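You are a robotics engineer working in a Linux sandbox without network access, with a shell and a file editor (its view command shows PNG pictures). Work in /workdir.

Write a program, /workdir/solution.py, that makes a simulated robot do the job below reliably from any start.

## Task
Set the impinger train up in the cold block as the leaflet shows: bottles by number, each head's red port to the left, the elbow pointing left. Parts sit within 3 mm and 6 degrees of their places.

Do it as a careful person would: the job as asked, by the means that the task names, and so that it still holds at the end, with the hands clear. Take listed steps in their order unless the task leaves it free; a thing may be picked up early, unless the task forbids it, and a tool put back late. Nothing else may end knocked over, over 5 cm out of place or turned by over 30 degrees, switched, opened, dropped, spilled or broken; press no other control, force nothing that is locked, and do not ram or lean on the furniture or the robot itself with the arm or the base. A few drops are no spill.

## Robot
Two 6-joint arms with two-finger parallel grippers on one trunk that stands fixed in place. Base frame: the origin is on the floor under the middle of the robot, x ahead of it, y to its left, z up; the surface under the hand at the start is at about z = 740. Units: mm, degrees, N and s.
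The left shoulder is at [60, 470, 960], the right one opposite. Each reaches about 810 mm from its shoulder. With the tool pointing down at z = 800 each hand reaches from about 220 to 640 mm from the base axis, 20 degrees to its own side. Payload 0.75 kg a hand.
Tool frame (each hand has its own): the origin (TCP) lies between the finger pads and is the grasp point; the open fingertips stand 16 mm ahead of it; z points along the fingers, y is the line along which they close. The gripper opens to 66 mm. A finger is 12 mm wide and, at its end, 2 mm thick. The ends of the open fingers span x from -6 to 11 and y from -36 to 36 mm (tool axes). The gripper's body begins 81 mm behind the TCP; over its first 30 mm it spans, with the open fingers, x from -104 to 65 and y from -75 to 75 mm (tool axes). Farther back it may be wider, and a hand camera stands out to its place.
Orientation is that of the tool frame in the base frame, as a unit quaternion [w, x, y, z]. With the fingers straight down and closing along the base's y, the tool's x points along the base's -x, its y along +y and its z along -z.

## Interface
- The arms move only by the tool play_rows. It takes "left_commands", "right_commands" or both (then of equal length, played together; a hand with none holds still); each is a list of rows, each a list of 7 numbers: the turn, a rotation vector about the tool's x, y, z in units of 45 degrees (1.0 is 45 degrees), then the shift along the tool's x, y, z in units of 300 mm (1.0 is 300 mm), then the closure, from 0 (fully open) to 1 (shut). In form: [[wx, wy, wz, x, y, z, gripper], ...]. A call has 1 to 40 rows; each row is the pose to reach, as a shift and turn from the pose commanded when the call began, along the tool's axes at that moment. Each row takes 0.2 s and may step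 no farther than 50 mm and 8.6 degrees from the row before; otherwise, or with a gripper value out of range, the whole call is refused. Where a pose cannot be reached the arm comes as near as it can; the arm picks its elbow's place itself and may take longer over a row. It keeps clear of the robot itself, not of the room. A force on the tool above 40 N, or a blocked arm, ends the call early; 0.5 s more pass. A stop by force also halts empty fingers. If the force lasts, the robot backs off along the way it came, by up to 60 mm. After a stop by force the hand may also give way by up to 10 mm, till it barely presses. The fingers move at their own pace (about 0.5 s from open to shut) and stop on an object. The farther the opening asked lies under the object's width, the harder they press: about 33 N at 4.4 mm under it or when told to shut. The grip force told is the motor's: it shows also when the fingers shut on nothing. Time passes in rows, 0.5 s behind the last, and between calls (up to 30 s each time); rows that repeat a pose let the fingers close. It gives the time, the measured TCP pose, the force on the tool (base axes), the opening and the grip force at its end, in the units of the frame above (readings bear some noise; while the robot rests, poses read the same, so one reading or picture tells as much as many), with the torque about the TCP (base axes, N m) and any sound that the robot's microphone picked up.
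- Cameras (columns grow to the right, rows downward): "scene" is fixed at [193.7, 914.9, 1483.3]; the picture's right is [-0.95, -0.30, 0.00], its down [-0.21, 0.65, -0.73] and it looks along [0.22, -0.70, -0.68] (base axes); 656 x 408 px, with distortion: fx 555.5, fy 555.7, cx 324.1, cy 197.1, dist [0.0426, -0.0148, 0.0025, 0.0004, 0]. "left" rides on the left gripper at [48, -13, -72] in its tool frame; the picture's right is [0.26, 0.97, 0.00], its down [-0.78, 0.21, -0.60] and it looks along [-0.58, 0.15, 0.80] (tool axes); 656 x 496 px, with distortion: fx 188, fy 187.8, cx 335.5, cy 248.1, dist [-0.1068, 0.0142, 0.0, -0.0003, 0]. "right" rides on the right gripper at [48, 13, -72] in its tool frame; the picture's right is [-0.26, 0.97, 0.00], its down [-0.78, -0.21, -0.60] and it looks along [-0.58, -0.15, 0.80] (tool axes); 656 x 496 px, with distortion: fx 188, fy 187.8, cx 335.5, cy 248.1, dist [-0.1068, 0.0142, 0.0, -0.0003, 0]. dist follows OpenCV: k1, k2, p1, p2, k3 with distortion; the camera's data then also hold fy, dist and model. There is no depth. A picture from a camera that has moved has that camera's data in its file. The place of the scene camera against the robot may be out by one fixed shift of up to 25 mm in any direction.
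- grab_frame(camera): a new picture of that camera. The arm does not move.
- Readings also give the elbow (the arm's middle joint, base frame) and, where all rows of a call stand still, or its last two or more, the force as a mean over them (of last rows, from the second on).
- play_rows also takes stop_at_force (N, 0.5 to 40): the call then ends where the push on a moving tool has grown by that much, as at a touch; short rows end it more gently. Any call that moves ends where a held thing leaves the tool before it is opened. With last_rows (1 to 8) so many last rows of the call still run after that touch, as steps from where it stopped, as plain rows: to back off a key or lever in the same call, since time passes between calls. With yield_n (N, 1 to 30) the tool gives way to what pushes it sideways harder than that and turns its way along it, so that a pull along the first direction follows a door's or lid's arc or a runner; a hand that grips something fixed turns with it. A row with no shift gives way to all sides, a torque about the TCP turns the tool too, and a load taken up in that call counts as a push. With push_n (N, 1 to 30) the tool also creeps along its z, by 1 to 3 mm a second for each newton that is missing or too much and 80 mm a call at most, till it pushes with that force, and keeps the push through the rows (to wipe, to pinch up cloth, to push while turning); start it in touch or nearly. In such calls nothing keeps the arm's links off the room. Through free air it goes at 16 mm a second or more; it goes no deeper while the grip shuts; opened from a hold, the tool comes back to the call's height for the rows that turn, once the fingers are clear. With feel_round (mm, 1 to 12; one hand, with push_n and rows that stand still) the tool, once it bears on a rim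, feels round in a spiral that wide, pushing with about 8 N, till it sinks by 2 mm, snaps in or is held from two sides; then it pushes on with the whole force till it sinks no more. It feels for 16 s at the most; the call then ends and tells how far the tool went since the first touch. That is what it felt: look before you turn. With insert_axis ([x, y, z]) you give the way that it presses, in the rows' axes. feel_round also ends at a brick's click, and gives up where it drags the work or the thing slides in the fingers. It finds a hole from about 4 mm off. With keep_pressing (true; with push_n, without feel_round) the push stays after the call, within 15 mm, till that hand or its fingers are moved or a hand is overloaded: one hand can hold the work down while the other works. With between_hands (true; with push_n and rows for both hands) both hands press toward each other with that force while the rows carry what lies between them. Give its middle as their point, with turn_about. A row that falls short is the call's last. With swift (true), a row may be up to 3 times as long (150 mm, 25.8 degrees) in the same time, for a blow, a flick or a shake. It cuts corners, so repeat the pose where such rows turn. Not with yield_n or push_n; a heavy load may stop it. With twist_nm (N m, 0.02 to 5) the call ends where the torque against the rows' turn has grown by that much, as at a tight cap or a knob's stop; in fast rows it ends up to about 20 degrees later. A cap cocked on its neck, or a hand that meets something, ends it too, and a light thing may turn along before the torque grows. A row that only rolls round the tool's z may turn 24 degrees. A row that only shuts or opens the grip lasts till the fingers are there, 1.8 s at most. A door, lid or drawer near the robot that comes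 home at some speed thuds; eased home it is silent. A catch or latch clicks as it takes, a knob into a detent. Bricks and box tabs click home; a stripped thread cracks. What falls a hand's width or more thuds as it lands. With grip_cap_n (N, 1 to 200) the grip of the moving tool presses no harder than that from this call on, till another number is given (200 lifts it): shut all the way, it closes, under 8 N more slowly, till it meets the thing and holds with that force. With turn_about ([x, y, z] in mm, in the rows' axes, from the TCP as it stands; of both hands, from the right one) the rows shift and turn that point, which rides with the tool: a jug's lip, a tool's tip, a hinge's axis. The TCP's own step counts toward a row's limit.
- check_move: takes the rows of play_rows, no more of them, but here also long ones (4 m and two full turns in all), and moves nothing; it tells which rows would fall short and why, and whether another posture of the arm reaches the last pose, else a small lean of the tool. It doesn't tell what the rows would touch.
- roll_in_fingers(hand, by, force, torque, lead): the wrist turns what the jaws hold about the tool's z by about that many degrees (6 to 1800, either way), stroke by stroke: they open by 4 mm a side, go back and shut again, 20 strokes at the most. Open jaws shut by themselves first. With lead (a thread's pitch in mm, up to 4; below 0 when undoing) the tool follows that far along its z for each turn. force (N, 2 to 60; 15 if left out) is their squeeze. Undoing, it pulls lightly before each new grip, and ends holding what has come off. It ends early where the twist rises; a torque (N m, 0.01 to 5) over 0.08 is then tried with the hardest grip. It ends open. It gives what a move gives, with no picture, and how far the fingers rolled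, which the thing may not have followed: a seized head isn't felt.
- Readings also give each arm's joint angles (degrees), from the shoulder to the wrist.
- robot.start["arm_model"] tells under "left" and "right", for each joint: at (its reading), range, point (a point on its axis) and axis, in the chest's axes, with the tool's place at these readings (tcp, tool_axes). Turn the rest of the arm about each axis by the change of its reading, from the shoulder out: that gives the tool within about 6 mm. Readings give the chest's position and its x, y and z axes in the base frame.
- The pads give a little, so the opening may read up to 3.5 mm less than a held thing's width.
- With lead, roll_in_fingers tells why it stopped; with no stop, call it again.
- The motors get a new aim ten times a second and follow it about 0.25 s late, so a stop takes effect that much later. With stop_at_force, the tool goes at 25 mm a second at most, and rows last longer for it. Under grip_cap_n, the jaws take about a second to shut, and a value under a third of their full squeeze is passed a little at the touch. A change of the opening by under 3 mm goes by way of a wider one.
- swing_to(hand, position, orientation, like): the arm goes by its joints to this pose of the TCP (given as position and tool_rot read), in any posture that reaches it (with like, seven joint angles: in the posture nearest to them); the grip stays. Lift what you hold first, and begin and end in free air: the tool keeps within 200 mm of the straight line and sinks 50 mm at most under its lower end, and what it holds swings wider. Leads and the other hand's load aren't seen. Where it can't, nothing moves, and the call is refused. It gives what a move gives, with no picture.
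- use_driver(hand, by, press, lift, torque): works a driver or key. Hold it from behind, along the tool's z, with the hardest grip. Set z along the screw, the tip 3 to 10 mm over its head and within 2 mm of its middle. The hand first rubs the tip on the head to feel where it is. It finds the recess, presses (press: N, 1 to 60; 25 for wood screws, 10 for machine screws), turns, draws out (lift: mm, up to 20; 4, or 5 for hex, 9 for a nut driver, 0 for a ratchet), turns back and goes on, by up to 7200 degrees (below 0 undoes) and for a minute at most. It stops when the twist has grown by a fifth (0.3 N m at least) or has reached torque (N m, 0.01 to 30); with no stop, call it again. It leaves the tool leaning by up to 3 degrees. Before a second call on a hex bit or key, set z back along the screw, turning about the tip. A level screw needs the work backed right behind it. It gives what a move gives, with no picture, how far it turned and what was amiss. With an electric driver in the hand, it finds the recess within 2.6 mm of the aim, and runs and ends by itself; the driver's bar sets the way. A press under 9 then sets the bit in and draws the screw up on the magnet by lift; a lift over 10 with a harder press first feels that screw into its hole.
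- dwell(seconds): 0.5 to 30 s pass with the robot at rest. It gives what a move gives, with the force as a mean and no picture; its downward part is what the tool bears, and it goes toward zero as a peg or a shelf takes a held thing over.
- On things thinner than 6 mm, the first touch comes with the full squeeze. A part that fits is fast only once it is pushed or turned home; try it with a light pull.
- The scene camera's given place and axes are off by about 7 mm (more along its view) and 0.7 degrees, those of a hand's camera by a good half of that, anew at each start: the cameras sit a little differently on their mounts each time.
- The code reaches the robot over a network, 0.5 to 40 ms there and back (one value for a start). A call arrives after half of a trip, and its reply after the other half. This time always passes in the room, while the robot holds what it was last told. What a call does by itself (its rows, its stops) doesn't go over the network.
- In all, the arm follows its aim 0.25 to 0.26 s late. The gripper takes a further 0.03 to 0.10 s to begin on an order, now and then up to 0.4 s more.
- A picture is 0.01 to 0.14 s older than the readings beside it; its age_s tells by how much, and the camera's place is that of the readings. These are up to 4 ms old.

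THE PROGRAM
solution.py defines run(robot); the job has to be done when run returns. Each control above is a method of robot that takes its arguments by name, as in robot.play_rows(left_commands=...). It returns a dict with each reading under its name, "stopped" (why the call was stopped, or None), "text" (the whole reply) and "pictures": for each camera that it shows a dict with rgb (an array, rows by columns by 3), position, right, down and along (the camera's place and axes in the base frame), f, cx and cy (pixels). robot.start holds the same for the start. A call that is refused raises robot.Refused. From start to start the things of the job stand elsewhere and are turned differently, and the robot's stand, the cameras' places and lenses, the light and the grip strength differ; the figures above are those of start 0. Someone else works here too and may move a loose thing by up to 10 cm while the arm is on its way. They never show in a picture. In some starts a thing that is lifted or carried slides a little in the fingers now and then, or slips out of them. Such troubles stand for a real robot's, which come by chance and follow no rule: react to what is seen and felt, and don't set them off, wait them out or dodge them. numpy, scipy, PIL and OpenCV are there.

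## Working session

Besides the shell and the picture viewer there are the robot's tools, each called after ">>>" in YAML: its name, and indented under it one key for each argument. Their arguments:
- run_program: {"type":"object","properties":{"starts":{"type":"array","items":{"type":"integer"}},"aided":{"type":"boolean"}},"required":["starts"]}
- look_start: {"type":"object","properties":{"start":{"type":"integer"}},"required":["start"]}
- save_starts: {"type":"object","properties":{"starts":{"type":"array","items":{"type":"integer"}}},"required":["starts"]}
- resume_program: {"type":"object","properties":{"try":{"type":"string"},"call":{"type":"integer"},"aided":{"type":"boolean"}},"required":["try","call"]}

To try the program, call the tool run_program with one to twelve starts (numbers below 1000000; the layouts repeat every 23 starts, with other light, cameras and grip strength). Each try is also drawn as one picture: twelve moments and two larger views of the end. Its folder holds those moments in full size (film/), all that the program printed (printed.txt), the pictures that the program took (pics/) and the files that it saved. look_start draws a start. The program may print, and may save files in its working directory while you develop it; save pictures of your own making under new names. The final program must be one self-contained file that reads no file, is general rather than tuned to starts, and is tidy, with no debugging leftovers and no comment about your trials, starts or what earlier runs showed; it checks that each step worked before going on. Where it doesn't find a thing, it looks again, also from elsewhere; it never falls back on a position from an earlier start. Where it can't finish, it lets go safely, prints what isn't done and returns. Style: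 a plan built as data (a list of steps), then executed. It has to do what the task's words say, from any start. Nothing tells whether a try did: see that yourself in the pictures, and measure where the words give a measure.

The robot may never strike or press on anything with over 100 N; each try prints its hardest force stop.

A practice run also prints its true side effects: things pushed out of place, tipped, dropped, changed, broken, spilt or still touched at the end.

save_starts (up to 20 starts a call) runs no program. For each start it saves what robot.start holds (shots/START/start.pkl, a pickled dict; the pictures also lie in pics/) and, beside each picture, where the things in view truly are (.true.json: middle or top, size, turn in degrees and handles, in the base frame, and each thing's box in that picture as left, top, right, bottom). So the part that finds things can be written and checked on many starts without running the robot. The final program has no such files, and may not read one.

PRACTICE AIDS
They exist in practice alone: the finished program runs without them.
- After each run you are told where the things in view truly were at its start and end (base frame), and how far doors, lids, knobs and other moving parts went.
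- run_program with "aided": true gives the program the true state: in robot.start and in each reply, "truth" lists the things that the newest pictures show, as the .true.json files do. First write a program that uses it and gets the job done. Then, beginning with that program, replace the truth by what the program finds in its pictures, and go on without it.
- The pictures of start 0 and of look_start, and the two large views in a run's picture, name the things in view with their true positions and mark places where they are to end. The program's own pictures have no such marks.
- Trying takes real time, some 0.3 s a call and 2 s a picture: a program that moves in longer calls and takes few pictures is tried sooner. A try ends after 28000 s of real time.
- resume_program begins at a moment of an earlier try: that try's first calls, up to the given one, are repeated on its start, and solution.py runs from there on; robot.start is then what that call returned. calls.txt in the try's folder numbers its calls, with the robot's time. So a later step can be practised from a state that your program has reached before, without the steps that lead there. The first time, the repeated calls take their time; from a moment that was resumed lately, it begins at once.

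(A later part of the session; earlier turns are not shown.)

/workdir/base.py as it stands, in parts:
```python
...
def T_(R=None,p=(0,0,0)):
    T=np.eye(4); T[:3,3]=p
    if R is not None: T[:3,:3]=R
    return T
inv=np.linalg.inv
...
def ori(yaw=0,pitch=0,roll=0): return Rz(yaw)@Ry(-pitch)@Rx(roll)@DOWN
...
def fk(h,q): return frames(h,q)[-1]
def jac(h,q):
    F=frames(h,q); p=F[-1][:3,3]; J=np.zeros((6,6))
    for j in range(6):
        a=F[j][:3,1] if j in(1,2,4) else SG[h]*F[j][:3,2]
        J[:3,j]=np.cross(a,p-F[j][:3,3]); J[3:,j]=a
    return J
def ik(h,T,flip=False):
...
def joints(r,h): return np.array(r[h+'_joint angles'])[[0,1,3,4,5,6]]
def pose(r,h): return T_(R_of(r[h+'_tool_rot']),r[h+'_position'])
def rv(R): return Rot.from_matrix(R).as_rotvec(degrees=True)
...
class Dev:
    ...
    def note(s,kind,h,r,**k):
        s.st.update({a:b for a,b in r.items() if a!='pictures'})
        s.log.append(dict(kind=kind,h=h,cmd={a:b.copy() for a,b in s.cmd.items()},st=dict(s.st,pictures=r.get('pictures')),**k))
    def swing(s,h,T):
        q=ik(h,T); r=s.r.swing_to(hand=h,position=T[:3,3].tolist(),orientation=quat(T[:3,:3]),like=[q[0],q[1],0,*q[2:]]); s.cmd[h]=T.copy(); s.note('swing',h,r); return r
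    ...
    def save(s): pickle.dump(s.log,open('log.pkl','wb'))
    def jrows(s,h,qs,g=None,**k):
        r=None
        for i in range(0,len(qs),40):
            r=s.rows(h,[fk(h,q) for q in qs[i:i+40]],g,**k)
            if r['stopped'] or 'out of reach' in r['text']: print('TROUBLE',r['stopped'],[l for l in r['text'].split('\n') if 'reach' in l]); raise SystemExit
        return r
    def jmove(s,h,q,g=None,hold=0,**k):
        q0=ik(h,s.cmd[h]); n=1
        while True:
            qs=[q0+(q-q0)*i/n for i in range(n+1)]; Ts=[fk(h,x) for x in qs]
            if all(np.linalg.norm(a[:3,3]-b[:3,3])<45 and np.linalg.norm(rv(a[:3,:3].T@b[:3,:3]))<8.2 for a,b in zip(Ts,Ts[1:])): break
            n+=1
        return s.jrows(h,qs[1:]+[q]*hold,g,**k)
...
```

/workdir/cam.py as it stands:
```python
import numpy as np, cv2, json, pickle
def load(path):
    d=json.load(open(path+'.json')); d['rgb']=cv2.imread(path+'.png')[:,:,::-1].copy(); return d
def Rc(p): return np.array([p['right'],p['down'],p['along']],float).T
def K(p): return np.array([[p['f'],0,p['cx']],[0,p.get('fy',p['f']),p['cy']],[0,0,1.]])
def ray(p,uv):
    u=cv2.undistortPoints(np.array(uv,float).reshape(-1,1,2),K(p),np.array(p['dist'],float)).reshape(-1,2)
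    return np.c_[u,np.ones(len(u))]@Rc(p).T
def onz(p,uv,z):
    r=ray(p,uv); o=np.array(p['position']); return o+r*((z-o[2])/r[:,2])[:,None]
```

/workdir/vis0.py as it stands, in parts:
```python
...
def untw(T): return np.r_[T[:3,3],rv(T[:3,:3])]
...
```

```bash
cd /workdir; cat > e3.py <<'E'
def run(robot):
    D=Dev(robot)
    try: body(D)
    except SystemExit: pass
    finally: D.save()
def body(D):
    h='right'; rng=np.random.default_rng(1)
    D.swing('left',T_(ori(-30),[300,450,1050]))
    T0=T_(ori(40,20),[480,-100,960]); D.swing(h,T0); q0=ik(h,T0)
    def rd(tag): D.log[-1]['tag']=tag; D.log[-1]['qc']=ik(h,D.cmd[h])
    for j in (0,1,2,4):
        for d in list(np.arange(0.25,3.01,.25))+list(np.arange(2.75,-0.01,-.25)):
            q=q0.copy(); q[j]+=d; D.jrows(h,[q]*2); rd('stair%d'%j)
    # time creep
    q=q0+[1,2,2,1,1,1]; D.jrows(h,[q]); rd('creep')
    for i in range(4): D.note('dwell',h,D.r.dwell(seconds=1)); rd('creep')
    # slow monotone arrival
    for k in range(10):
        s=rng.choice([-1,1],6); D.jmove(h,q0-s*6)
        D.jrows(h,[q0-s*d for d in (4,2.5,1.5,1,.6,.3,.1,0,0,0)]); rd('slow'); D.log[-1]['s']=s
    # decaying dither
    A=np.array([.6,1.3,1.1,.7,.6,.8])
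    for per in (1,2):
      for k in range(6):
        s=rng.choice([-1,1],6); D.jmove(h,q0-s*6)
        n=24//per
        D.jrows(h,[q0-s*3,q0]+[q0+A*(1.4 if per==1 else 1)*(-1)**i*(1-i/n) for i in range(n) for _ in range(per)]+[q0]*2); rd('dither%d'%per); D.log[-1]['s']=s
E
cat base.py e3.py > solution.py
```

```text
(no output)
```

>>> run_program:
  starts: [6]

```text
start 6: the program crashed; ended at 136 s after 125 calls; force stops 0; side effects: none; picture: runs/008_start6/film.png
truly, at the start (base frame, mm): cold block middle [514.0, 92.0, 763.0], turned 37.0 degrees; red impinger bottle middle [373.0, 337.0, 790.0], turned 175.0 degrees; yellow impinger bottle middle [479.0, 328.0, 790.0], turned -89.0 degrees; green impinger bottle middle [399.0, 438.0, 790.0], turned -174.0 degrees; purple impinger bottle middle [469.0, 488.0, 790.0], turned 149.0 degrees; impinger head middle [307.0, -69.0, 756.0], turned 164.0 degrees; impinger head middle [434.0, -102.0, 804.0], turned -95.0 degrees; impinger head middle [508.0, -108.0, 804.0], turned -95.0 degrees; impinger head middle [581.0, -115.0, 804.0], turned -95.0 degrees; bridge tube middle [577.0, -327.0, 765.0], turned 25.0 degrees; bridge tube middle [731.0, -168.0, 765.0], turned 52.0 degrees; bridge tube middle [740.0, -275.0, 765.0], turned 172.0 degrees; inlet elbow middle [342.0, -309.0, 759.0], turned -14.0 degrees; drying tube middle [486.0, -341.0, 780.0], turned 61.0 degrees; ice pack middle [537.0, 360.0, 777.0], turned -92.0 degrees; ice pack middle [690.0, 470.0, 777.0], turned 161.0 degrees
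truly, at the end (base frame, mm): cold block middle [514.0, 92.0, 763.0], turned 37.0 degrees; red impinger bottle middle [373.0, 337.0, 790.0], turned 175.0 degrees; yellow impinger bottle middle [479.0, 328.0, 790.0], turned -89.0 degrees; green impinger bottle middle [399.0, 438.0, 790.0], turned -174.0 degrees; purple impinger bottle middle [469.0, 488.0, 790.0], turned 149.0 degrees; impinger head middle [307.0, -69.0, 756.0], turned 164.0 degrees; impinger head middle [433.0, -102.0, 804.0], turned -96.0 degrees; impinger head middle [508.0, -108.0, 804.0], turned -95.0 degrees; impinger head middle [581.0, -115.0, 804.0], turned -95.0 degrees; bridge tube middle [577.0, -327.0, 765.0], turned 25.0 degrees; bridge tube middle [731.0, -168.0, 765.0], turned 52.0 degrees; bridge tube middle [740.0, -275.0, 765.0], turned 172.0 degrees; inlet elbow middle [342.0, -309.0, 759.0], turned -14.0 degrees; drying tube middle [486.0, -341.0, 780.0], turned 61.0 degrees; ice pack middle [537.0, 360.0, 777.0], turned -92.0 degrees; ice pack middle [690.0, 470.0, 777.0], turned 161.0 degrees
Traceback (most recent call last):
  File "solution.py", line 87, in run
    try: body(D)
         ~~~~^^^
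  File "solution.py", line 111, in body
    D.jrows(h,[q0-s*3,q0]+[q0+A*(1.4 if per==1 else 1)*(-1)**i*(1-i/n) for i in range(n) for _ in range(per)]+[q0]*2); rd('dither%d'%per); D.log[-1]['s']=s
    ~~~~~~~^^^^^^^^^^^^^^^^^^^^^^^^^^^^^^^^^^^^^^^^^^^^^^^^^^^^^^^^^^^^^^^^^^^^^^^^^^^^^^^^^^^^^^^^^^^^^^^^^^^^^^^^^^
  File "solution.py", line 73, in jrows
    r=s.rows(h,[fk(h,q) for q in qs[i:i+40]],g,**k)
  File "solution.py", line 61, in rows
    r=s.r.play_rows(**{h+'_commands':[[float(x) for x in w] for w in rows]},**k); s.cmd[h]=Ts[-1].copy(); s.note('rows',h,r); return r
Refused: row 4 steps farther than a row can; nothing moved
```

```bash
cd /workdir; cat > a10.py <<'E'
from vis0 import *
import glob
L=pickle.load(open(sorted(glob.glob('runs/*/log.pkl'))[-1],'rb')); h='right'
q0=ik(h,T_(ori(40,20),[480,-100,960]))
def get(t): 
    E=[e for e in L if e.get('tag')==t]; return E,np.array([ik(h,pose(e['st'],h)) for e in E]),np.array([e['qc'] for e in E])
for j in (0,1,2,4):
    E,q,qc=get('stair%d'%j); print(j,'pos',(q-q0)[:,j]); print('  others sd',np.std(q,0))
    t=np.array([jac(h,x).T@np.r_[e['st'][h+'_contact_force'],np.array(e['st'][h+'_wrist_torque'])*1000]/1000 for e,x in zip(E,q)]); print('  tau',t[:,j])
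E,q,qc=get('creep'); print(q-qc)
E,q,qc=get('slow'); s=np.array([e['s'] for e in E])
for j in range(6): print(j,'+',(q-qc)[s[:,j]>0,j],'-',(q-qc)[s[:,j]<0,j])
for t in('dither1','dither2'):
    E,q,qc=get(t); print(t,(q-qc).mean(0),(q-qc).std(0),np.std([e['st'][h+'_position'] for e in E],0))
E
python3 a10.py
```

```text
0 pos [0.11 0.2  0.27 0.76 0.98 1.22 1.34 1.64 1.8  2.36 2.55 2.81 2.82 2.8  2.6  2.25 2.14 1.97 1.71 1.45 1.18 0.88 0.76 0.34]
  others sd [0.86 0.04 0.33 0.15 0.2  0.11]
  tau [-0.29  0.01 -0.65 -0.1  -0.03  0.31  0.16 -0.42 -0.25  0.03 -0.23 -0.06  0.11 -0.01 -0.44  0.25 -0.26 -0.16  0.34  0.27  0.15  0.39  0.02  0.03]
1 pos [0.75 0.95 1.3  1.69 2.   2.07 2.29 2.84 2.89 3.08 3.18 3.65 3.71 3.74 3.72 3.77 3.77 3.63 3.37 2.75 2.76 2.51 2.34 2.12]
  others sd [0.11 0.9  0.13 0.14 0.16 0.1 ]
  tau [ 0.04  0.12  0.03  0.15 -0.21 -0.36  0.21 -0.03 -0.21  0.35 -0.57  0.02 -0.04 -0.02  0.9   0.24  0.97  0.32  0.94  0.15  0.48  0.33  0.59  0.6 ]
2 pos [0.42 0.47 1.02 1.24 1.26 1.64 2.2  2.29 2.36 2.84 2.86 3.16 3.24 2.98 3.17 2.47 2.4  2.15 2.08 1.37 1.11 0.89 0.67 0.55]
  others sd [0.02 0.15 0.92 0.12 0.25 0.08]
  tau [-1.61 -1.13 -1.   -1.55 -1.64 -0.82 -0.9  -1.18 -1.79 -0.07 -1.49 -1.24 -0.07  0.78  0.97  0.58  0.82  0.2   0.59  1.39  0.73  0.92  1.36  1.16]
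4 pos [0.64 0.78 0.84 0.84 1.56 1.54 1.57 2.04 1.95 2.23 2.48 2.79 2.81 2.51 2.43 1.83 2.21 1.77 1.83 1.38 1.61 1.02 0.89 0.4 ]
  others sd [0.03 0.07 0.17 0.11 0.69 0.06]
  tau [-0.06  0.55  0.25 -0.24  0.18 -0.12 -0.3  -0.01 -0.63 -0.67 -0.55 -0.2   0.24 -0.27 -0.23 -0.58  0.65  0.35  0.64  0.24  0.91  0.37  0.4  -0.48]
[[-0.62  0.19  0.23 -0.04 -0.21 -0.45]
 [-0.56  0.49  0.12  0.12  0.3  -0.51]
 [-0.5   0.5   0.15 -0.02  0.3  -0.41]
 [-0.51  0.46  0.24 -0.01  0.25 -0.42]
 [-0.51  0.51  0.18  0.04  0.37 -0.44]]
0 + [-0.28 -0.2  -0.41 -0.12 -0.38] - [0.22 0.24 0.43 0.34 0.26]
1 + [0.64 0.46 0.57 0.72] - [2.21 1.79 2.03 2.13 2.34 2.1 ]
2 + [-0.11  0.15  0.16 -0.06 -0.05] - [0.91 0.84 1.17 0.47 0.66]
3 + [-0.08 -0.11 -0.11 -0.19] - [-0.02  0.28 -0.1   0.21  0.03  0.13]
4 + [0.03 0.26 0.17] - [0.14 0.1  0.21 0.54 0.56 0.46 0.33]
5 + [-0.39 -0.02 -0.21 -0.21  0.03 -0.29] - [0.04 0.4  0.27 0.4 ]
dither1 nan nan nan
dither2 nan nan nan/workdir/a10.py:14: RuntimeWarning: Mean of empty slice.
  E,q,qc=get(t); print(t,(q-qc).mean(0),(q-qc).std(0),np.std([e['st'][h+'_position'] for e in E],0))
numpy/_core/_methods.py:144: RuntimeWarning: invalid value encountered in scalar divide
  ret = ret.dtype.type(ret / rcount)
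numpy/_core/_methods.py:222: RuntimeWarning: Degrees of freedom <= 0 for slice
  ret = _var(a, axis=axis, dtype=dtype, out=out, ddof=ddof,
numpy/_core/_methods.py:180: RuntimeWarning: invalid value encountered in divide
  arrmean = um.true_divide(arrmean, div, out=arrmean,
numpy/_core/_methods.py:214: RuntimeWarning: invalid value encountered in scalar divide
  ret = ret.dtype.type(ret / rcount)
```

```bash
cd /workdir; cat > e3.py <<'E'
def run(robot):
    D=Dev(robot)
    try: body(D)
    except SystemExit: pass
    finally: D.save()
def body(D):
    h='right'; rng=np.random.default_rng(1)
    D.swing('left',T_(ori(-30),[300,450,1050]))
    T0=T_(ori(40,20),[480,-100,1010]); D.swing(h,T0); q0=ik(h,T0)
    def rd(tag): D.log[-1]['tag']=tag; D.log[-1]['qc']=ik(h,D.cmd[h])
    def dw(t): D.note('dwell',h,D.r.dwell(seconds=t))
    for j in (0,2):
        for d in list(np.arange(0.2,2.01,.2))+list(np.arange(1.8,-0.01,-.2)):
            q=q0.copy(); q[j]+=d; D.jrows(h,[q]); rd('stairA%d'%j); dw(1); rd('stair%d'%j)
    for k in range(3):
        D.jrows(h,[q0]); rd('hold'); dw(.5); rd('hold')
    for k in range(2):
        D.jrows(h,[q0]*10); rd('hold'); dw(.5); rd('hold')
    q=q0+[1,2,2,1,1,1]; D.jrows(h,[q]); rd('creep')
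    for i in range(5): dw(.5); rd('creep')
    for k in range(10):
        s=rng.choice([-1,1],6); D.jmove(h,q0-s*4)
        D.jrows(h,[q0-s*d for d in (2.5,1.5,1,.6,.3,.1,0)]); dw(1); rd('slow'); D.log[-1]['s']=s
    A=np.array([.5,1.2,.9,.4,.4,.5])
    for per in (1,2):
      for k in range(6):
        s=rng.choice([-1,1],6); D.jmove(h,q0-s*3)
        n=24//per
        D.jrows(h,[q0-s*1.5,q0]+[q0+A*[1,1,-1,1,1,1]*(1.2 if per==1 else 1)*(-1)**i*(1-i/n) for i in range(n) for _ in range(per)]+[q0]); dw(1); rd('dither%d'%per); D.log[-1]['s']=s
E
cat base.py e3.py > solution.py
cat > a10.py <<'E'
from vis0 import *
import glob
L=pickle.load(open(sorted(glob.glob('runs/*/log.pkl'))[-1],'rb')); h='right'
q0=ik(h,T_(ori(40,20),[480,-100,1010]))
def get(t): 
    E=[e for e in L if e.get('tag')==t]; return E,np.array([ik(h,pose(e['st'],h)) for e in E]),np.array([e['qc'] for e in E])
for j in (0,2):
  for t in ('stairA','stair'):
    E,q,qc=get(t+'%d'%j); print(t,j,(q-q0)[:,j],'others sd',np.std(q,0))
E,q,qc=get('hold'); print(np.c_[q-qc,[e['st'][h+'_position'] for e in E]])
E,q,qc=get('creep'); print(q-qc)
E,q,qc=get('slow'); s=np.array([e['s'] for e in E])
for j in range(6): print(j,'+',(q-qc)[s[:,j]>0,j],'-',(q-qc)[s[:,j]<0,j])
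for t in('dither1','dither2'):
    E,q,qc=get(t); print(t,(q-qc).mean(0),(q-qc).std(0),np.std([e['st'][h+'_position'] for e in E],0))
E
```

```text
(no output)
```

>>> run_program:
  starts: [6]

```text
start 6: the program ran to its end; ended at 256 s after 164 calls; force stops 0; side effects: none; picture: runs/009_start6/film.png
truly, at the start (base frame, mm): cold block middle [514.0, 92.0, 763.0], turned 37.0 degrees; red impinger bottle middle [373.0, 337.0, 790.0], turned 175.0 degrees; yellow impinger bottle middle [479.0, 328.0, 790.0], turned -89.0 degrees; green impinger bottle middle [399.0, 438.0, 790.0], turned -174.0 degrees; purple impinger bottle middle [469.0, 488.0, 790.0], turned 149.0 degrees; impinger head middle [307.0, -69.0, 756.0], turned 164.0 degrees; impinger head middle [434.0, -102.0, 804.0], turned -95.0 degrees; impinger head middle [508.0, -108.0, 804.0], turned -95.0 degrees; impinger head middle [581.0, -115.0, 804.0], turned -95.0 degrees; bridge tube middle [577.0, -327.0, 765.0], turned 25.0 degrees; bridge tube middle [731.0, -168.0, 765.0], turned 52.0 degrees; bridge tube middle [740.0, -275.0, 765.0], turned 172.0 degrees; inlet elbow middle [342.0, -309.0, 759.0], turned -14.0 degrees; drying tube middle [486.0, -341.0, 780.0], turned 61.0 degrees; ice pack middle [537.0, 360.0, 777.0], turned -92.0 degrees; ice pack middle [690.0, 470.0, 777.0], turned 161.0 degrees
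truly, at the end (base frame, mm): cold block middle [514.0, 92.0, 763.0], turned 37.0 degrees; red impinger bottle middle [373.0, 337.0, 790.0], turned 175.0 degrees; yellow impinger bottle middle [479.0, 328.0, 790.0], turned -89.0 degrees; green impinger bottle middle [399.0, 438.0, 790.0], turned -174.0 degrees; purple impinger bottle middle [469.0, 488.0, 790.0], turned 149.0 degrees; impinger head middle [307.0, -69.0, 756.0], turned 164.0 degrees; impinger head middle [434.0, -102.0, 804.0], turned -95.0 degrees; impinger head middle [508.0, -108.0, 804.0], turned -95.0 degrees; impinger head middle [581.0, -115.0, 804.0], turned -95.0 degrees; bridge tube middle [577.0, -327.0, 765.0], turned 25.0 degrees; bridge tube middle [731.0, -168.0, 765.0], turned 52.0 degrees; bridge tube middle [740.0, -275.0, 765.0], turned 172.0 degrees; inlet elbow middle [342.0, -309.0, 759.0], turned -14.0 degrees; drying tube middle [486.0, -341.0, 780.0], turned 61.0 degrees; ice pack middle [537.0, 360.0, 777.0], turned -92.0 degrees; ice pack middle [690.0, 470.0, 777.0], turned 161.0 degrees
```

```bash
cd /workdir; python3 a10.py
```

```text
stairA 0 [0.1  0.14 0.12 0.48 0.74 0.95 1.12 1.24 1.5  1.76 1.79 1.8  1.66 1.4  1.19 1.07 0.88 0.78 0.63 0.38] others sd [0.55 0.1  0.28 0.1  0.26 0.15]
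stair 0 [0.13 0.16 0.18 0.59 0.8  0.97 1.17 1.26 1.53 1.78 1.79 1.78 1.62 1.39 1.18 1.05 0.88 0.73 0.55 0.33] others sd [0.54 0.08 0.27 0.13 0.24 0.16]
stairA 2 [0.87 0.94 1.08 1.28 1.66 2.   1.93 1.86 2.   2.42 2.66 2.45 2.42 2.01 1.88 1.5  1.22 1.3  1.15 0.35] others sd [0.08 0.06 0.6  0.13 0.22 0.11]
stair 2 [0.92 0.95 1.07 1.25 1.8  1.97 1.92 1.9  1.91 2.62 2.71 2.52 2.48 1.89 1.76 1.29 1.24 1.23 1.13 0.27] others sd [0.07 0.06 0.64 0.13 0.24 0.12]
[[   0.06    1.07    0.27   -0.04    0.58   -0.06  478.2  -101.    997.2 ]
 [   0.07    1.      0.4    -0.09    0.41   -0.04  478.3  -101.    997.2 ]
 [   0.06    1.02    0.4    -0.09    0.39   -0.05  478.4  -101.    997.  ]
 [   0.06    1.02    0.4    -0.09    0.39   -0.05  478.4  -101.    997.  ]
 [   0.06    1.02    0.4    -0.09    0.39   -0.05  478.4  -101.    997.  ]
 [   0.05    1.04    0.37   -0.08    0.4    -0.06  478.5  -101.    997.  ]
 [   0.05    1.06    0.33   -0.08    0.43   -0.07  478.6  -101.    997.1 ]
 [   0.04    1.08    0.3    -0.08    0.44   -0.08  478.7  -101.    997.1 ]
 [   0.04    1.08    0.3    -0.08    0.44   -0.08  478.7  -101.    997.1 ]
 [   0.03    1.09    0.27   -0.08    0.45   -0.09  478.8  -101.    997.1 ]]
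[[-0.47  0.56 -0.32  0.03  0.31 -0.49]
 [-0.48  0.62 -0.23  0.12  0.37 -0.53]
 [-0.48  0.61 -0.15  0.12  0.3  -0.52]
 [-0.48  0.66 -0.22  0.17  0.42 -0.53]
 [-0.45  0.6  -0.05  0.16  0.32 -0.5 ]
 [-0.44  0.59  0.01  0.16  0.27 -0.49]]
0 + [-0.18 -0.32 -0.21 -0.14 -0.31] - [0.15 0.13 0.26 0.43 0.34]
1 + [0.59 0.43 0.55 0.47] - [2.22 2.25 2.38 1.85 1.8  2.2 ]
2 + [ 0.03 -0.19 -0.41  0.51 -0.19] - [0.93 0.78 0.92 1.3  1.07]
3 + [ 0.03 -0.21 -0.01 -0.41] - [-0.01  0.41  0.06 -0.09 -0.07  0.01]
4 + [0.04 0.3  0.43] - [ 0.25  0.1   0.73 -0.04 -0.31  0.03  0.51]
5 + [-0.49 -0.19 -0.06 -0.34  0.02 -0.07] - [-0.07  0.28  0.37  0.19]
dither1 [ 0.05  1.27  0.77 -0.1  -0.08 -0.01] [0.09 0.21 0.21 0.06 0.29 0.14] [0.48 0.69 2.17]
dither2 [-0.07  1.25  0.68  0.05 -0.09 -0.17] [0.08 0.25 0.31 0.07 0.29 0.1 ] [0.56 0.7  1.71]
```

```bash
cd /workdir; cat > a10.py <<'E'
from vis0 import *
import glob
L=pickle.load(open(sorted(glob.glob('runs/*/log.pkl'))[-1],'rb')); h='right'
T0=T_(ori(40,20),[480,-100,1010]); q0=ik(h,T0); print(q0)
def get(t): 
    E=[e for e in L if e.get('tag')==t]; return E,np.array([joints(e['st'],h) for e in E]),np.array([e['qc'] for e in E])
for j in (0,2):
    E,q,qc=get('stair%d'%j); print((q-q0).T[[0,2,4]]); print((np.array([e['st'][h+'_position'] for e in E])-[fk(h,x)[:3,3] for x in qc]).T)
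    print('pose-vs-joints',np.std([untw(inv(fk(h,x))@pose(e['st'],h)) for x,e in zip(q,E)],0))
E,q,qc=get('slow'); s=np.array([e['s'] for e in E])
for j in range(6): print(j,'+',(q-qc)[s[:,j]>0,j],'-',(q-qc)[s[:,j]<0,j])
for t in('dither1','dither2'):
    E,q,qc=get(t); print(t,(q-qc).mean(0),(q-qc).std(0),np.std([e['st'][h+'_position'] for e in E],0))
E
python3 a10.py
```

```text
[41.57 27.52 62.64 -0.57 69.85  1.67]
[[ 0.13  0.13  0.13  0.53  0.73  0.93  1.13  1.23  1.53  1.73  1.73  1.73  1.63  1.43  1.23  1.03  0.93  0.73  0.53  0.33]
 [-0.04  0.26  0.26  0.26  0.36  0.36  0.36  0.46  0.56  0.76  0.76  0.76  0.76  0.76  0.66  0.66  0.56  0.66  0.96  0.96]
 [ 0.45  0.15  0.15  0.15  0.05  0.35  0.15  0.15 -0.15 -0.25 -0.25 -0.25 -0.05 -0.05  0.15  0.15  0.35  0.35 -0.35 -0.15]]
[[  0.19   1.29   1.9    1.11   1.22   0.04   0.47   1.19   1.13   0.67  -0.77  -2.11  -3.03  -2.86  -3.28  -3.59  -3.9   -4.41  -3.41  -4.  ]
 [ -1.06  -2.82  -3.48  -2.53  -2.47  -2.41  -2.35  -2.78  -2.31  -2.03  -0.61   0.72   0.85   0.59   0.33   1.07   0.82   1.28   1.94   1.2 ]
 [ -6.4   -8.6   -8.9  -10.4  -10.7  -11.2  -11.2  -11.5  -12.4  -13.4  -13.5  -13.6  -13.5  -13.4  -13.4  -13.1  -13.4  -13.2  -14.5  -14.9 ]]
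pose-vs-joints [0.2  0.33 0.27 0.06 0.05 0.05]
[[ 0.33  0.23  0.23  0.23  0.23  0.23  0.23  0.23  0.13  0.13  0.13  0.13  0.13  0.13  0.13  0.13  0.03  0.03  0.03  0.03]
 [ 0.96  0.96  1.16  1.26  1.86  1.86  1.86  1.86  1.86  2.46  2.46  2.46  2.36  1.86  1.76  1.36  1.26  1.26  0.96  0.36]
 [-0.05 -0.05  0.25  0.05 -0.35  0.25  0.15  0.35  0.25 -0.15 -0.15  0.15  0.15  0.35  0.35  0.25  0.15  0.25  0.35  0.55]]
[[ -3.31  -2.61  -3.31  -2.5   -2.3   -2.89  -1.97  -2.25  -1.63  -1.51  -2.03  -3.05  -3.07  -2.69  -2.9   -2.1   -2.01  -2.51  -2.61  -1.8 ]
 [  1.14   1.38   0.62   1.17   1.12  -0.83  -0.07   0.29   0.75   0.61  -0.05  -1.21  -1.57  -1.23  -1.48  -0.73  -0.68  -1.22  -1.86  -1.  ]
 [-13.62 -12.53 -12.45 -11.88 -13.6  -13.33 -11.96 -11.09 -10.02 -11.76 -13.22 -14.69 -15.46 -14.03 -15.   -13.58 -14.05 -15.13 -15.32 -12.8 ]]
pose-vs-joints [0.19 0.34 0.31 0.06 0.06 0.06]
0 + [-0.17 -0.37 -0.17 -0.17 -0.27] - [0.13 0.13 0.23 0.43 0.33]
1 + [0.68 0.38 0.58 0.58] - [2.18 2.28 2.38 1.88 1.78 2.18]
2 + [-0.04  0.06 -0.34  0.56 -0.14] - [0.96 0.86 0.86 1.26 0.86]
3 + [ 0.07 -0.13  0.07 -0.43] - [-0.13  0.27  0.17 -0.13 -0.03  0.07]
4 + [0.05 0.25 0.25] - [ 0.35  0.15  0.65 -0.15 -0.25  0.25  0.45]
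5 + [-0.47 -0.27 -0.07 -0.37 -0.07 -0.17] - [-0.07  0.33  0.33  0.13]
dither1 [ 0.01  1.33  0.63 -0.11  0.08 -0.11] [0.07 0.19 0.17 0.07 0.25 0.11] [0.48 0.69 2.17]
dither2 [-0.07  1.31  0.61  0.01  0.02 -0.21] [0.08 0.22 0.3  0.07 0.31 0.05] [0.56 0.7  1.71]
```

```bash
cd /workdir; ls -l --time-style=full-iso runs/006_start*/log.pkl runs/006_start*/solution.py runs/006_start*/film.png runs/007*/{log.pkl,solution.py} | awk '{print $7,$9}'; cat > e3.py <<'E'
def run(robot):
    D=Dev(robot); t=time.time()
    import os; print(os.getcwd(),os.cpu_count(),time.strftime('%X'))
    try: body(D)
    except SystemExit: pass
    finally: D.save(); print('real',time.time()-t,time.strftime('%X'))
def body(D):
    h='right'; rng=np.random.default_rng(1)
    D.swing('left',T_(ori(-30),[300,450,1050]))
    T0=T_(ori(40,20),[480,-100,1010]); D.swing(h,T0)
    C=np.array([0,1.3,.55,0,.1,0]); F=np.array([.25,.8,.5,.1,.1,.2])
    for mode in ('int','edge','wls'):
      print(mode)
      for k in range(6):
        T=T_(ori(rng.uniform(0,80),rng.uniform(0,40)),[rng.uniform(350,480),rng.uniform(-300,-100),950]); qd=ik(h,T)
        Tu=T.copy(); Tu[2,3]+=40; qu=ik(h,Tu); D.jmove(h,qu-C)
        s=np.sign(qd-qu); qc=qd-C+F*np.tanh((qd-qu)/.5); D.jmove(h,qc,hold=1); out=[]
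        for it in range(7):
            Tr=pose(D.st,h); q=ik(h,Tr); e=Tr[:3,3]-T[:3,3]; out.append('%.1f/%+.1f'%(np.hypot(*e[:2]),e[2]))
            if it==6: break
            d=qd-q
            if mode=='wls':
                J=jac(h,q); J[:3]*=np.pi/180; W=np.array([1/.3,1/.3,1/2.,1/.6,1/.6,1/.6]); err=np.r_[-e,rv(T[:3,:3]@Tr[:3,:3].T)]
                d=np.linalg.lstsq(np.vstack([J*W[:,None],np.diag(1/np.array([.5,.15,.2,.5,.5,.5]))]),np.r_[err*W,np.zeros(6)])[0]
            qc=qc+.8*d
            if mode!='int':
                lo=q-C-F*.6; hi=q-C+F*.6
                qc=np.where(d>.08,np.maximum(qc,hi+.8*d),np.where(d<-.08,np.minimum(qc,lo+.8*d),qc))
            D.jrows(h,[qc]*2)
        print('  ',' '.join(out),rv(T[:3,:3]@Tr[:3,:3].T))
E
cat base.py e3.py > solution.py
```

```text
00:00:00.000000000 runs/006_start22/film.png
19:27:00.177676583 runs/006_start22/log.pkl
19:25:08.264495962 runs/006_start22/solution.py
00:00:00.000000000 runs/006_start27/film.png
19:26:58.729676530 runs/006_start27/log.pkl
19:25:12.722941906 runs/006_start27/solution.py
00:00:00.000000000 runs/006_start4/film.png
19:27:06.265676805 runs/006_start4/log.pkl
19:25:14.271082864 runs/006_start4/solution.py
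19:39:59.925705082 runs/007_start6/log.pkl
19:36:14.792729524 runs/007_start6/solution.py
```

>>> run_program:
  starts: [6,1]

```text
start 6: the program ran to its end; ended at 154 s after 146 calls; force stops 0; side effects: none; picture: runs/010_start6/film.png
truly, at the start (base frame, mm): cold block middle [514.0, 92.0, 763.0], turned 37.0 degrees; red impinger bottle middle [373.0, 337.0, 790.0], turned 175.0 degrees; yellow impinger bottle middle [479.0, 328.0, 790.0], turned -89.0 degrees; green impinger bottle middle [399.0, 438.0, 790.0], turned -174.0 degrees; purple impinger bottle middle [469.0, 488.0, 790.0], turned 149.0 degrees; impinger head middle [307.0, -69.0, 756.0], turned 164.0 degrees; impinger head middle [434.0, -102.0, 804.0], turned -95.0 degrees; impinger head middle [508.0, -108.0, 804.0], turned -95.0 degrees; impinger head middle [581.0, -115.0, 804.0], turned -95.0 degrees; bridge tube middle [577.0, -327.0, 765.0], turned 25.0 degrees; bridge tube middle [731.0, -168.0, 765.0], turned 52.0 degrees; bridge tube middle [740.0, -275.0, 765.0], turned 172.0 degrees; inlet elbow middle [342.0, -309.0, 759.0], turned -14.0 degrees; drying tube middle [486.0, -341.0, 780.0], turned 61.0 degrees; ice pack middle [537.0, 360.0, 777.0], turned -92.0 degrees; ice pack middle [690.0, 470.0, 777.0], turned 161.0 degrees
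truly, at the end (base frame, mm): cold block middle [514.0, 92.0, 763.0], turned 37.0 degrees; red impinger bottle middle [373.0, 337.0, 790.0], turned 175.0 degrees; yellow impinger bottle middle [479.0, 328.0, 790.0], turned -89.0 degrees; green impinger bottle middle [399.0, 438.0, 790.0], turned -174.0 degrees; purple impinger bottle middle [469.0, 488.0, 790.0], turned 149.0 degrees; impinger head middle [307.0, -69.0, 756.0], turned 164.0 degrees; impinger head middle [434.0, -102.0, 804.0], turned -95.0 degrees; impinger head middle [508.0, -108.0, 804.0], turned -95.0 degrees; impinger head middle [581.0, -115.0, 804.0], turned -95.0 degrees; bridge tube middle [577.0, -327.0, 765.0], turned 25.0 degrees; bridge tube middle [731.0, -168.0, 765.0], turned 52.0 degrees; bridge tube middle [740.0, -275.0, 765.0], turned 172.0 degrees; inlet elbow middle [342.0, -309.0, 759.0], turned -14.0 degrees; drying tube middle [486.0, -341.0, 780.0], turned 61.0 degrees; ice pack middle [537.0, 360.0, 777.0], turned -92.0 degrees; ice pack middle [690.0, 470.0, 777.0], turned 161.0 degrees
/workdir/runs/010_start6 2 20:00:12
int
   1.1/+1.2 1.3/-2.5 2.0/-3.3 2.0/-2.9 1.5/-1.7 0.7/-1.5 0.2/-1.2 [0.14 0.14 0.16]
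   0.6/+2.1 0.2/+0.2 0.5/-1.9 1.4/-2.1 1.3/-2.2 0.7/-2.1 0.9/-1.9 [ 0.24 -0.29  0.23]
   1.9/+1.7 1.6/-2.8 1.4/-2.8 1.1/-0.9 1.0/-0.6 0.7/-0.9 0.8/-0.8 [ 0.15 -0.18 -0.08]
   3.2/+1.1 1.6/-2.7 0.9/-2.8 1.4/-3.0 1.3/-2.7 0.2/-1.9 1.6/-1.7 [-0.02 -0.19 -0.19]
   1.7/+1.5 1.5/-0.3 0.6/-0.8 1.2/-2.4 2.4/-2.6 2.6/-1.8 2.5/-1.2 [ 0.2  -0.3   0.55]
   3.4/+0.6 1.6/-0.7 0.7/-1.0 1.7/-2.0 3.5/-2.6 1.2/-1.0 0.9/+0.5 [-0.    0.16  0.27]
edge
   1.3/+1.8 1.1/+0.1 0.7/-0.9 1.3/-1.3 0.5/-0.5 0.6/+0.0 1.0/+1.3 [-0.05 -0.14 -0.18]
   2.0/+2.0 0.9/-1.9 0.7/+3.3 0.5/+3.7 1.1/+2.9 1.5/+2.1 1.5/-1.8 [ 0.14 -0.6   0.21]
   4.7/+0.6 2.6/-3.0 0.5/-2.1 2.7/+3.5 2.9/+4.0 0.1/+1.5 1.2/+1.2 [0.08 0.05 0.07]
   3.4/+2.1 0.2/-0.4 1.5/-0.5 1.3/-0.3 0.4/-0.2 0.6/-0.1 0.7/-0.1 [-0.11  0.06  0.  ]
   2.0/+2.2 1.5/+0.2 0.4/-0.4 2.5/+4.3 2.3/+4.2 0.5/+2.9 1.1/-0.7 [0.12 0.01 0.02]
   3.0/+0.1 2.0/-1.7 0.9/+1.1 2.5/+2.6 1.5/+2.1 0.8/+0.0 0.7/+0.9 [-0.09 -0.11  0.04]
wls
   1.3/+0.5 1.5/+0.4 0.8/-1.3 0.7/-1.1 0.5/-1.2 0.3/-1.3 1.1/-1.5 [ 0.13 -0.17 -0.35]
   1.7/-0.6 0.6/-0.7 0.6/-0.7 0.2/-0.4 0.1/-0.2 0.2/-0.4 0.4/+0.5 [-0.05  0.12 -0.35]
   1.4/+0.1 0.1/-0.9 0.1/-1.1 0.1/-1.2 0.2/-1.3 0.2/-1.4 0.6/-1.5 [-0.02  0.13  0.04]
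   2.9/+0.6 1.7/-2.4 0.8/-2.7 0.3/-2.7 0.2/-2.3 0.2/-2.3 0.3/-2.2 [-0.21  0.14 -0.09]
   1.7/+1.6 2.1/-1.6 1.0/-1.4 0.9/-1.5 0.8/-1.5 1.0/-1.4 1.1/-1.5 [-0.18  0.3  -0.  ]
   1.5/+2.0 1.0/+0.8 0.3/-0.6 0.5/-0.3 0.6/-0.3 0.6/-0.2 0.8/-0.2 [0.41 0.21 0.05]
real 85.68234348297119 20:01:37

start 1: the program ran to its end; ended at 153 s after 146 calls; force stops 0; side effects: none; picture: runs/010_start1/film.png
truly, at the start (base frame, mm): cold block middle [505.0, 165.0, 763.0], turned -90.0 degrees; red impinger bottle middle [361.0, 436.0, 790.0], turned -89.0 degrees; yellow impinger bottle middle [545.0, 384.0, 790.0], turned -73.0 degrees; green impinger bottle middle [472.0, 361.0, 790.0], turned -62.0 degrees; purple impinger bottle middle [443.0, 491.0, 790.0], turned -81.0 degrees; impinger head middle [341.0, -5.0, 756.0], turned 122.0 degrees; impinger head middle [436.0, -60.0, 804.0], turned -90.0 degrees; impinger head middle [510.0, -60.0, 804.0], turned -90.0 degrees; impinger head middle [618.0, 0.0, 758.0], turned 120.0 degrees; bridge tube middle [583.0, -305.0, 765.0], turned -123.0 degrees; bridge tube middle [348.0, 175.0, 765.0], turned 70.0 degrees; bridge tube middle [407.0, -309.0, 765.0], turned 152.0 degrees; inlet elbow middle [437.0, -251.0, 759.0], turned -105.0 degrees; drying tube middle [687.0, -225.0, 780.0], turned 64.0 degrees; ice pack middle [575.0, 486.0, 777.0], turned 52.0 degrees; ice pack middle [638.0, 136.0, 777.0], turned 136.0 degrees
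truly, at the end (base frame, mm): cold block middle [505.0, 165.0, 763.0], turned -90.0 degrees; red impinger bottle middle [361.0, 436.0, 790.0], turned -89.0 degrees; yellow impinger bottle middle [545.0, 384.0, 790.0], turned -73.0 degrees; green impinger bottle middle [472.0, 361.0, 790.0], turned -62.0 degrees; purple impinger bottle middle [443.0, 491.0, 790.0], turned -81.0 degrees; impinger head middle [341.0, -5.0, 756.0], turned 122.0 degrees; impinger head middle [436.0, -60.0, 804.0], turned -90.0 degrees; impinger head middle [510.0, -60.0, 804.0], turned -90.0 degrees; impinger head middle [618.0, 0.0, 758.0], turned 120.0 degrees; bridge tube middle [583.0, -305.0, 765.0], turned -123.0 degrees; bridge tube middle [348.0, 175.0, 765.0], turned 70.0 degrees; bridge tube middle [407.0, -309.0, 765.0], turned 152.0 degrees; inlet elbow middle [437.0, -251.0, 759.0], turned -105.0 degrees; drying tube middle [687.0, -225.0, 780.0], turned 64.0 degrees; ice pack middle [575.0, 486.0, 777.0], turned 52.0 degrees; ice pack middle [638.0, 136.0, 777.0], turned 136.0 degrees
/workdir/runs/010_start1 2 20:00:11
int
   2.0/-0.4 2.4/-2.8 2.2/-3.2 1.3/-0.7 1.6/+0.1 2.5/+1.9 2.2/+1.5 [-0.47  0.23 -0.07]
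   1.9/+1.0 1.8/-1.6 1.1/-1.8 2.5/-2.5 1.5/-1.2 1.4/-0.5 1.0/-0.8 [ 0.08 -0.21  0.44]
   2.2/+0.3 2.0/-2.0 2.4/-2.3 1.3/-2.1 1.0/-2.0 0.9/-1.3 2.7/-0.6 [-0.37  0.48 -0.23]
   0.9/+1.0 0.3/-0.1 1.7/-1.2 1.4/-1.8 1.8/-2.1 1.3/-1.5 1.2/-0.9 [ 0.01  0.08 -0.53]
   0.6/+0.2 0.6/-0.3 2.1/-1.0 2.1/-1.3 1.7/-0.8 2.2/-0.2 0.7/-0.4 [-0.2  -0.21  0.03]
   3.0/+0.8 0.4/-2.5 0.4/-2.8 1.3/-2.9 3.1/-3.1 1.4/-3.0 1.2/+1.1 [-0.18  0.09 -0.16]
edge
   0.8/+1.1 0.3/-1.9 1.2/+2.1 0.1/+2.0 0.1/+1.9 0.3/+1.3 0.2/-0.4 [ 0.09  0.15 -0.36]
   0.9/+1.3 1.1/-1.0 1.1/-0.7 0.5/+4.2 1.4/+5.0 0.5/-0.7 0.9/-0.1 [-0.15  0.1  -0.22]
   1.4/+1.0 1.5/-1.3 2.3/-2.6 0.1/-0.9 0.7/-0.1 0.8/+0.5 0.4/+0.9 [-0.24  0.14  0.14]
   0.3/+1.4 0.2/+0.3 1.0/-2.2 0.9/+1.9 0.9/+2.5 0.6/+2.0 1.4/+1.3 [-0.32  0.3  -0.16]
   0.4/+1.4 1.5/+0.3 1.3/-2.6 1.2/+1.5 1.2/+2.2 0.4/+1.5 3.6/-0.3 [0.58 0.15 0.47]
   3.5/+0.4 1.1/-2.0 0.3/-0.2 1.2/+1.2 0.4/+1.0 0.4/+1.0 0.5/+1.1 [-0.03  0.17  0.26]
wls
   3.3/-0.1 2.1/-1.2 0.8/-1.1 0.8/-0.9 0.6/-1.3 0.7/-1.2 0.8/-1.3 [-0.18  0.02 -0.18]
   1.3/-0.4 0.6/-1.7 0.7/-1.8 1.5/-2.2 0.7/-1.7 0.7/-1.6 0.6/-1.3 [-0.19  0.22  0.1 ]
   2.0/+0.2 0.9/-2.5 0.9/-2.6 1.0/-2.8 0.7/-2.6 0.7/-2.5 0.9/-0.1 [-0.14  0.05  0.1 ]
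   1.1/-1.2 1.1/-1.5 1.1/-2.5 1.0/-2.6 0.6/-2.5 1.3/-2.5 0.9/-1.5 [ 0.06 -0.04 -0.22]
   3.2/+0.7 0.9/-0.7 0.6/-1.0 0.8/-1.2 0.4/-2.0 0.5/-2.1 1.1/-2.5 [ 0.2  -0.27 -0.14]
   0.4/+0.8 0.2/-0.8 0.2/-0.8 1.0/-1.3 0.5/-0.5 0.5/-0.3 0.1/-0.3 [-0.    0.12 -0.21]
real 85.02969527244568 20:01:36
```

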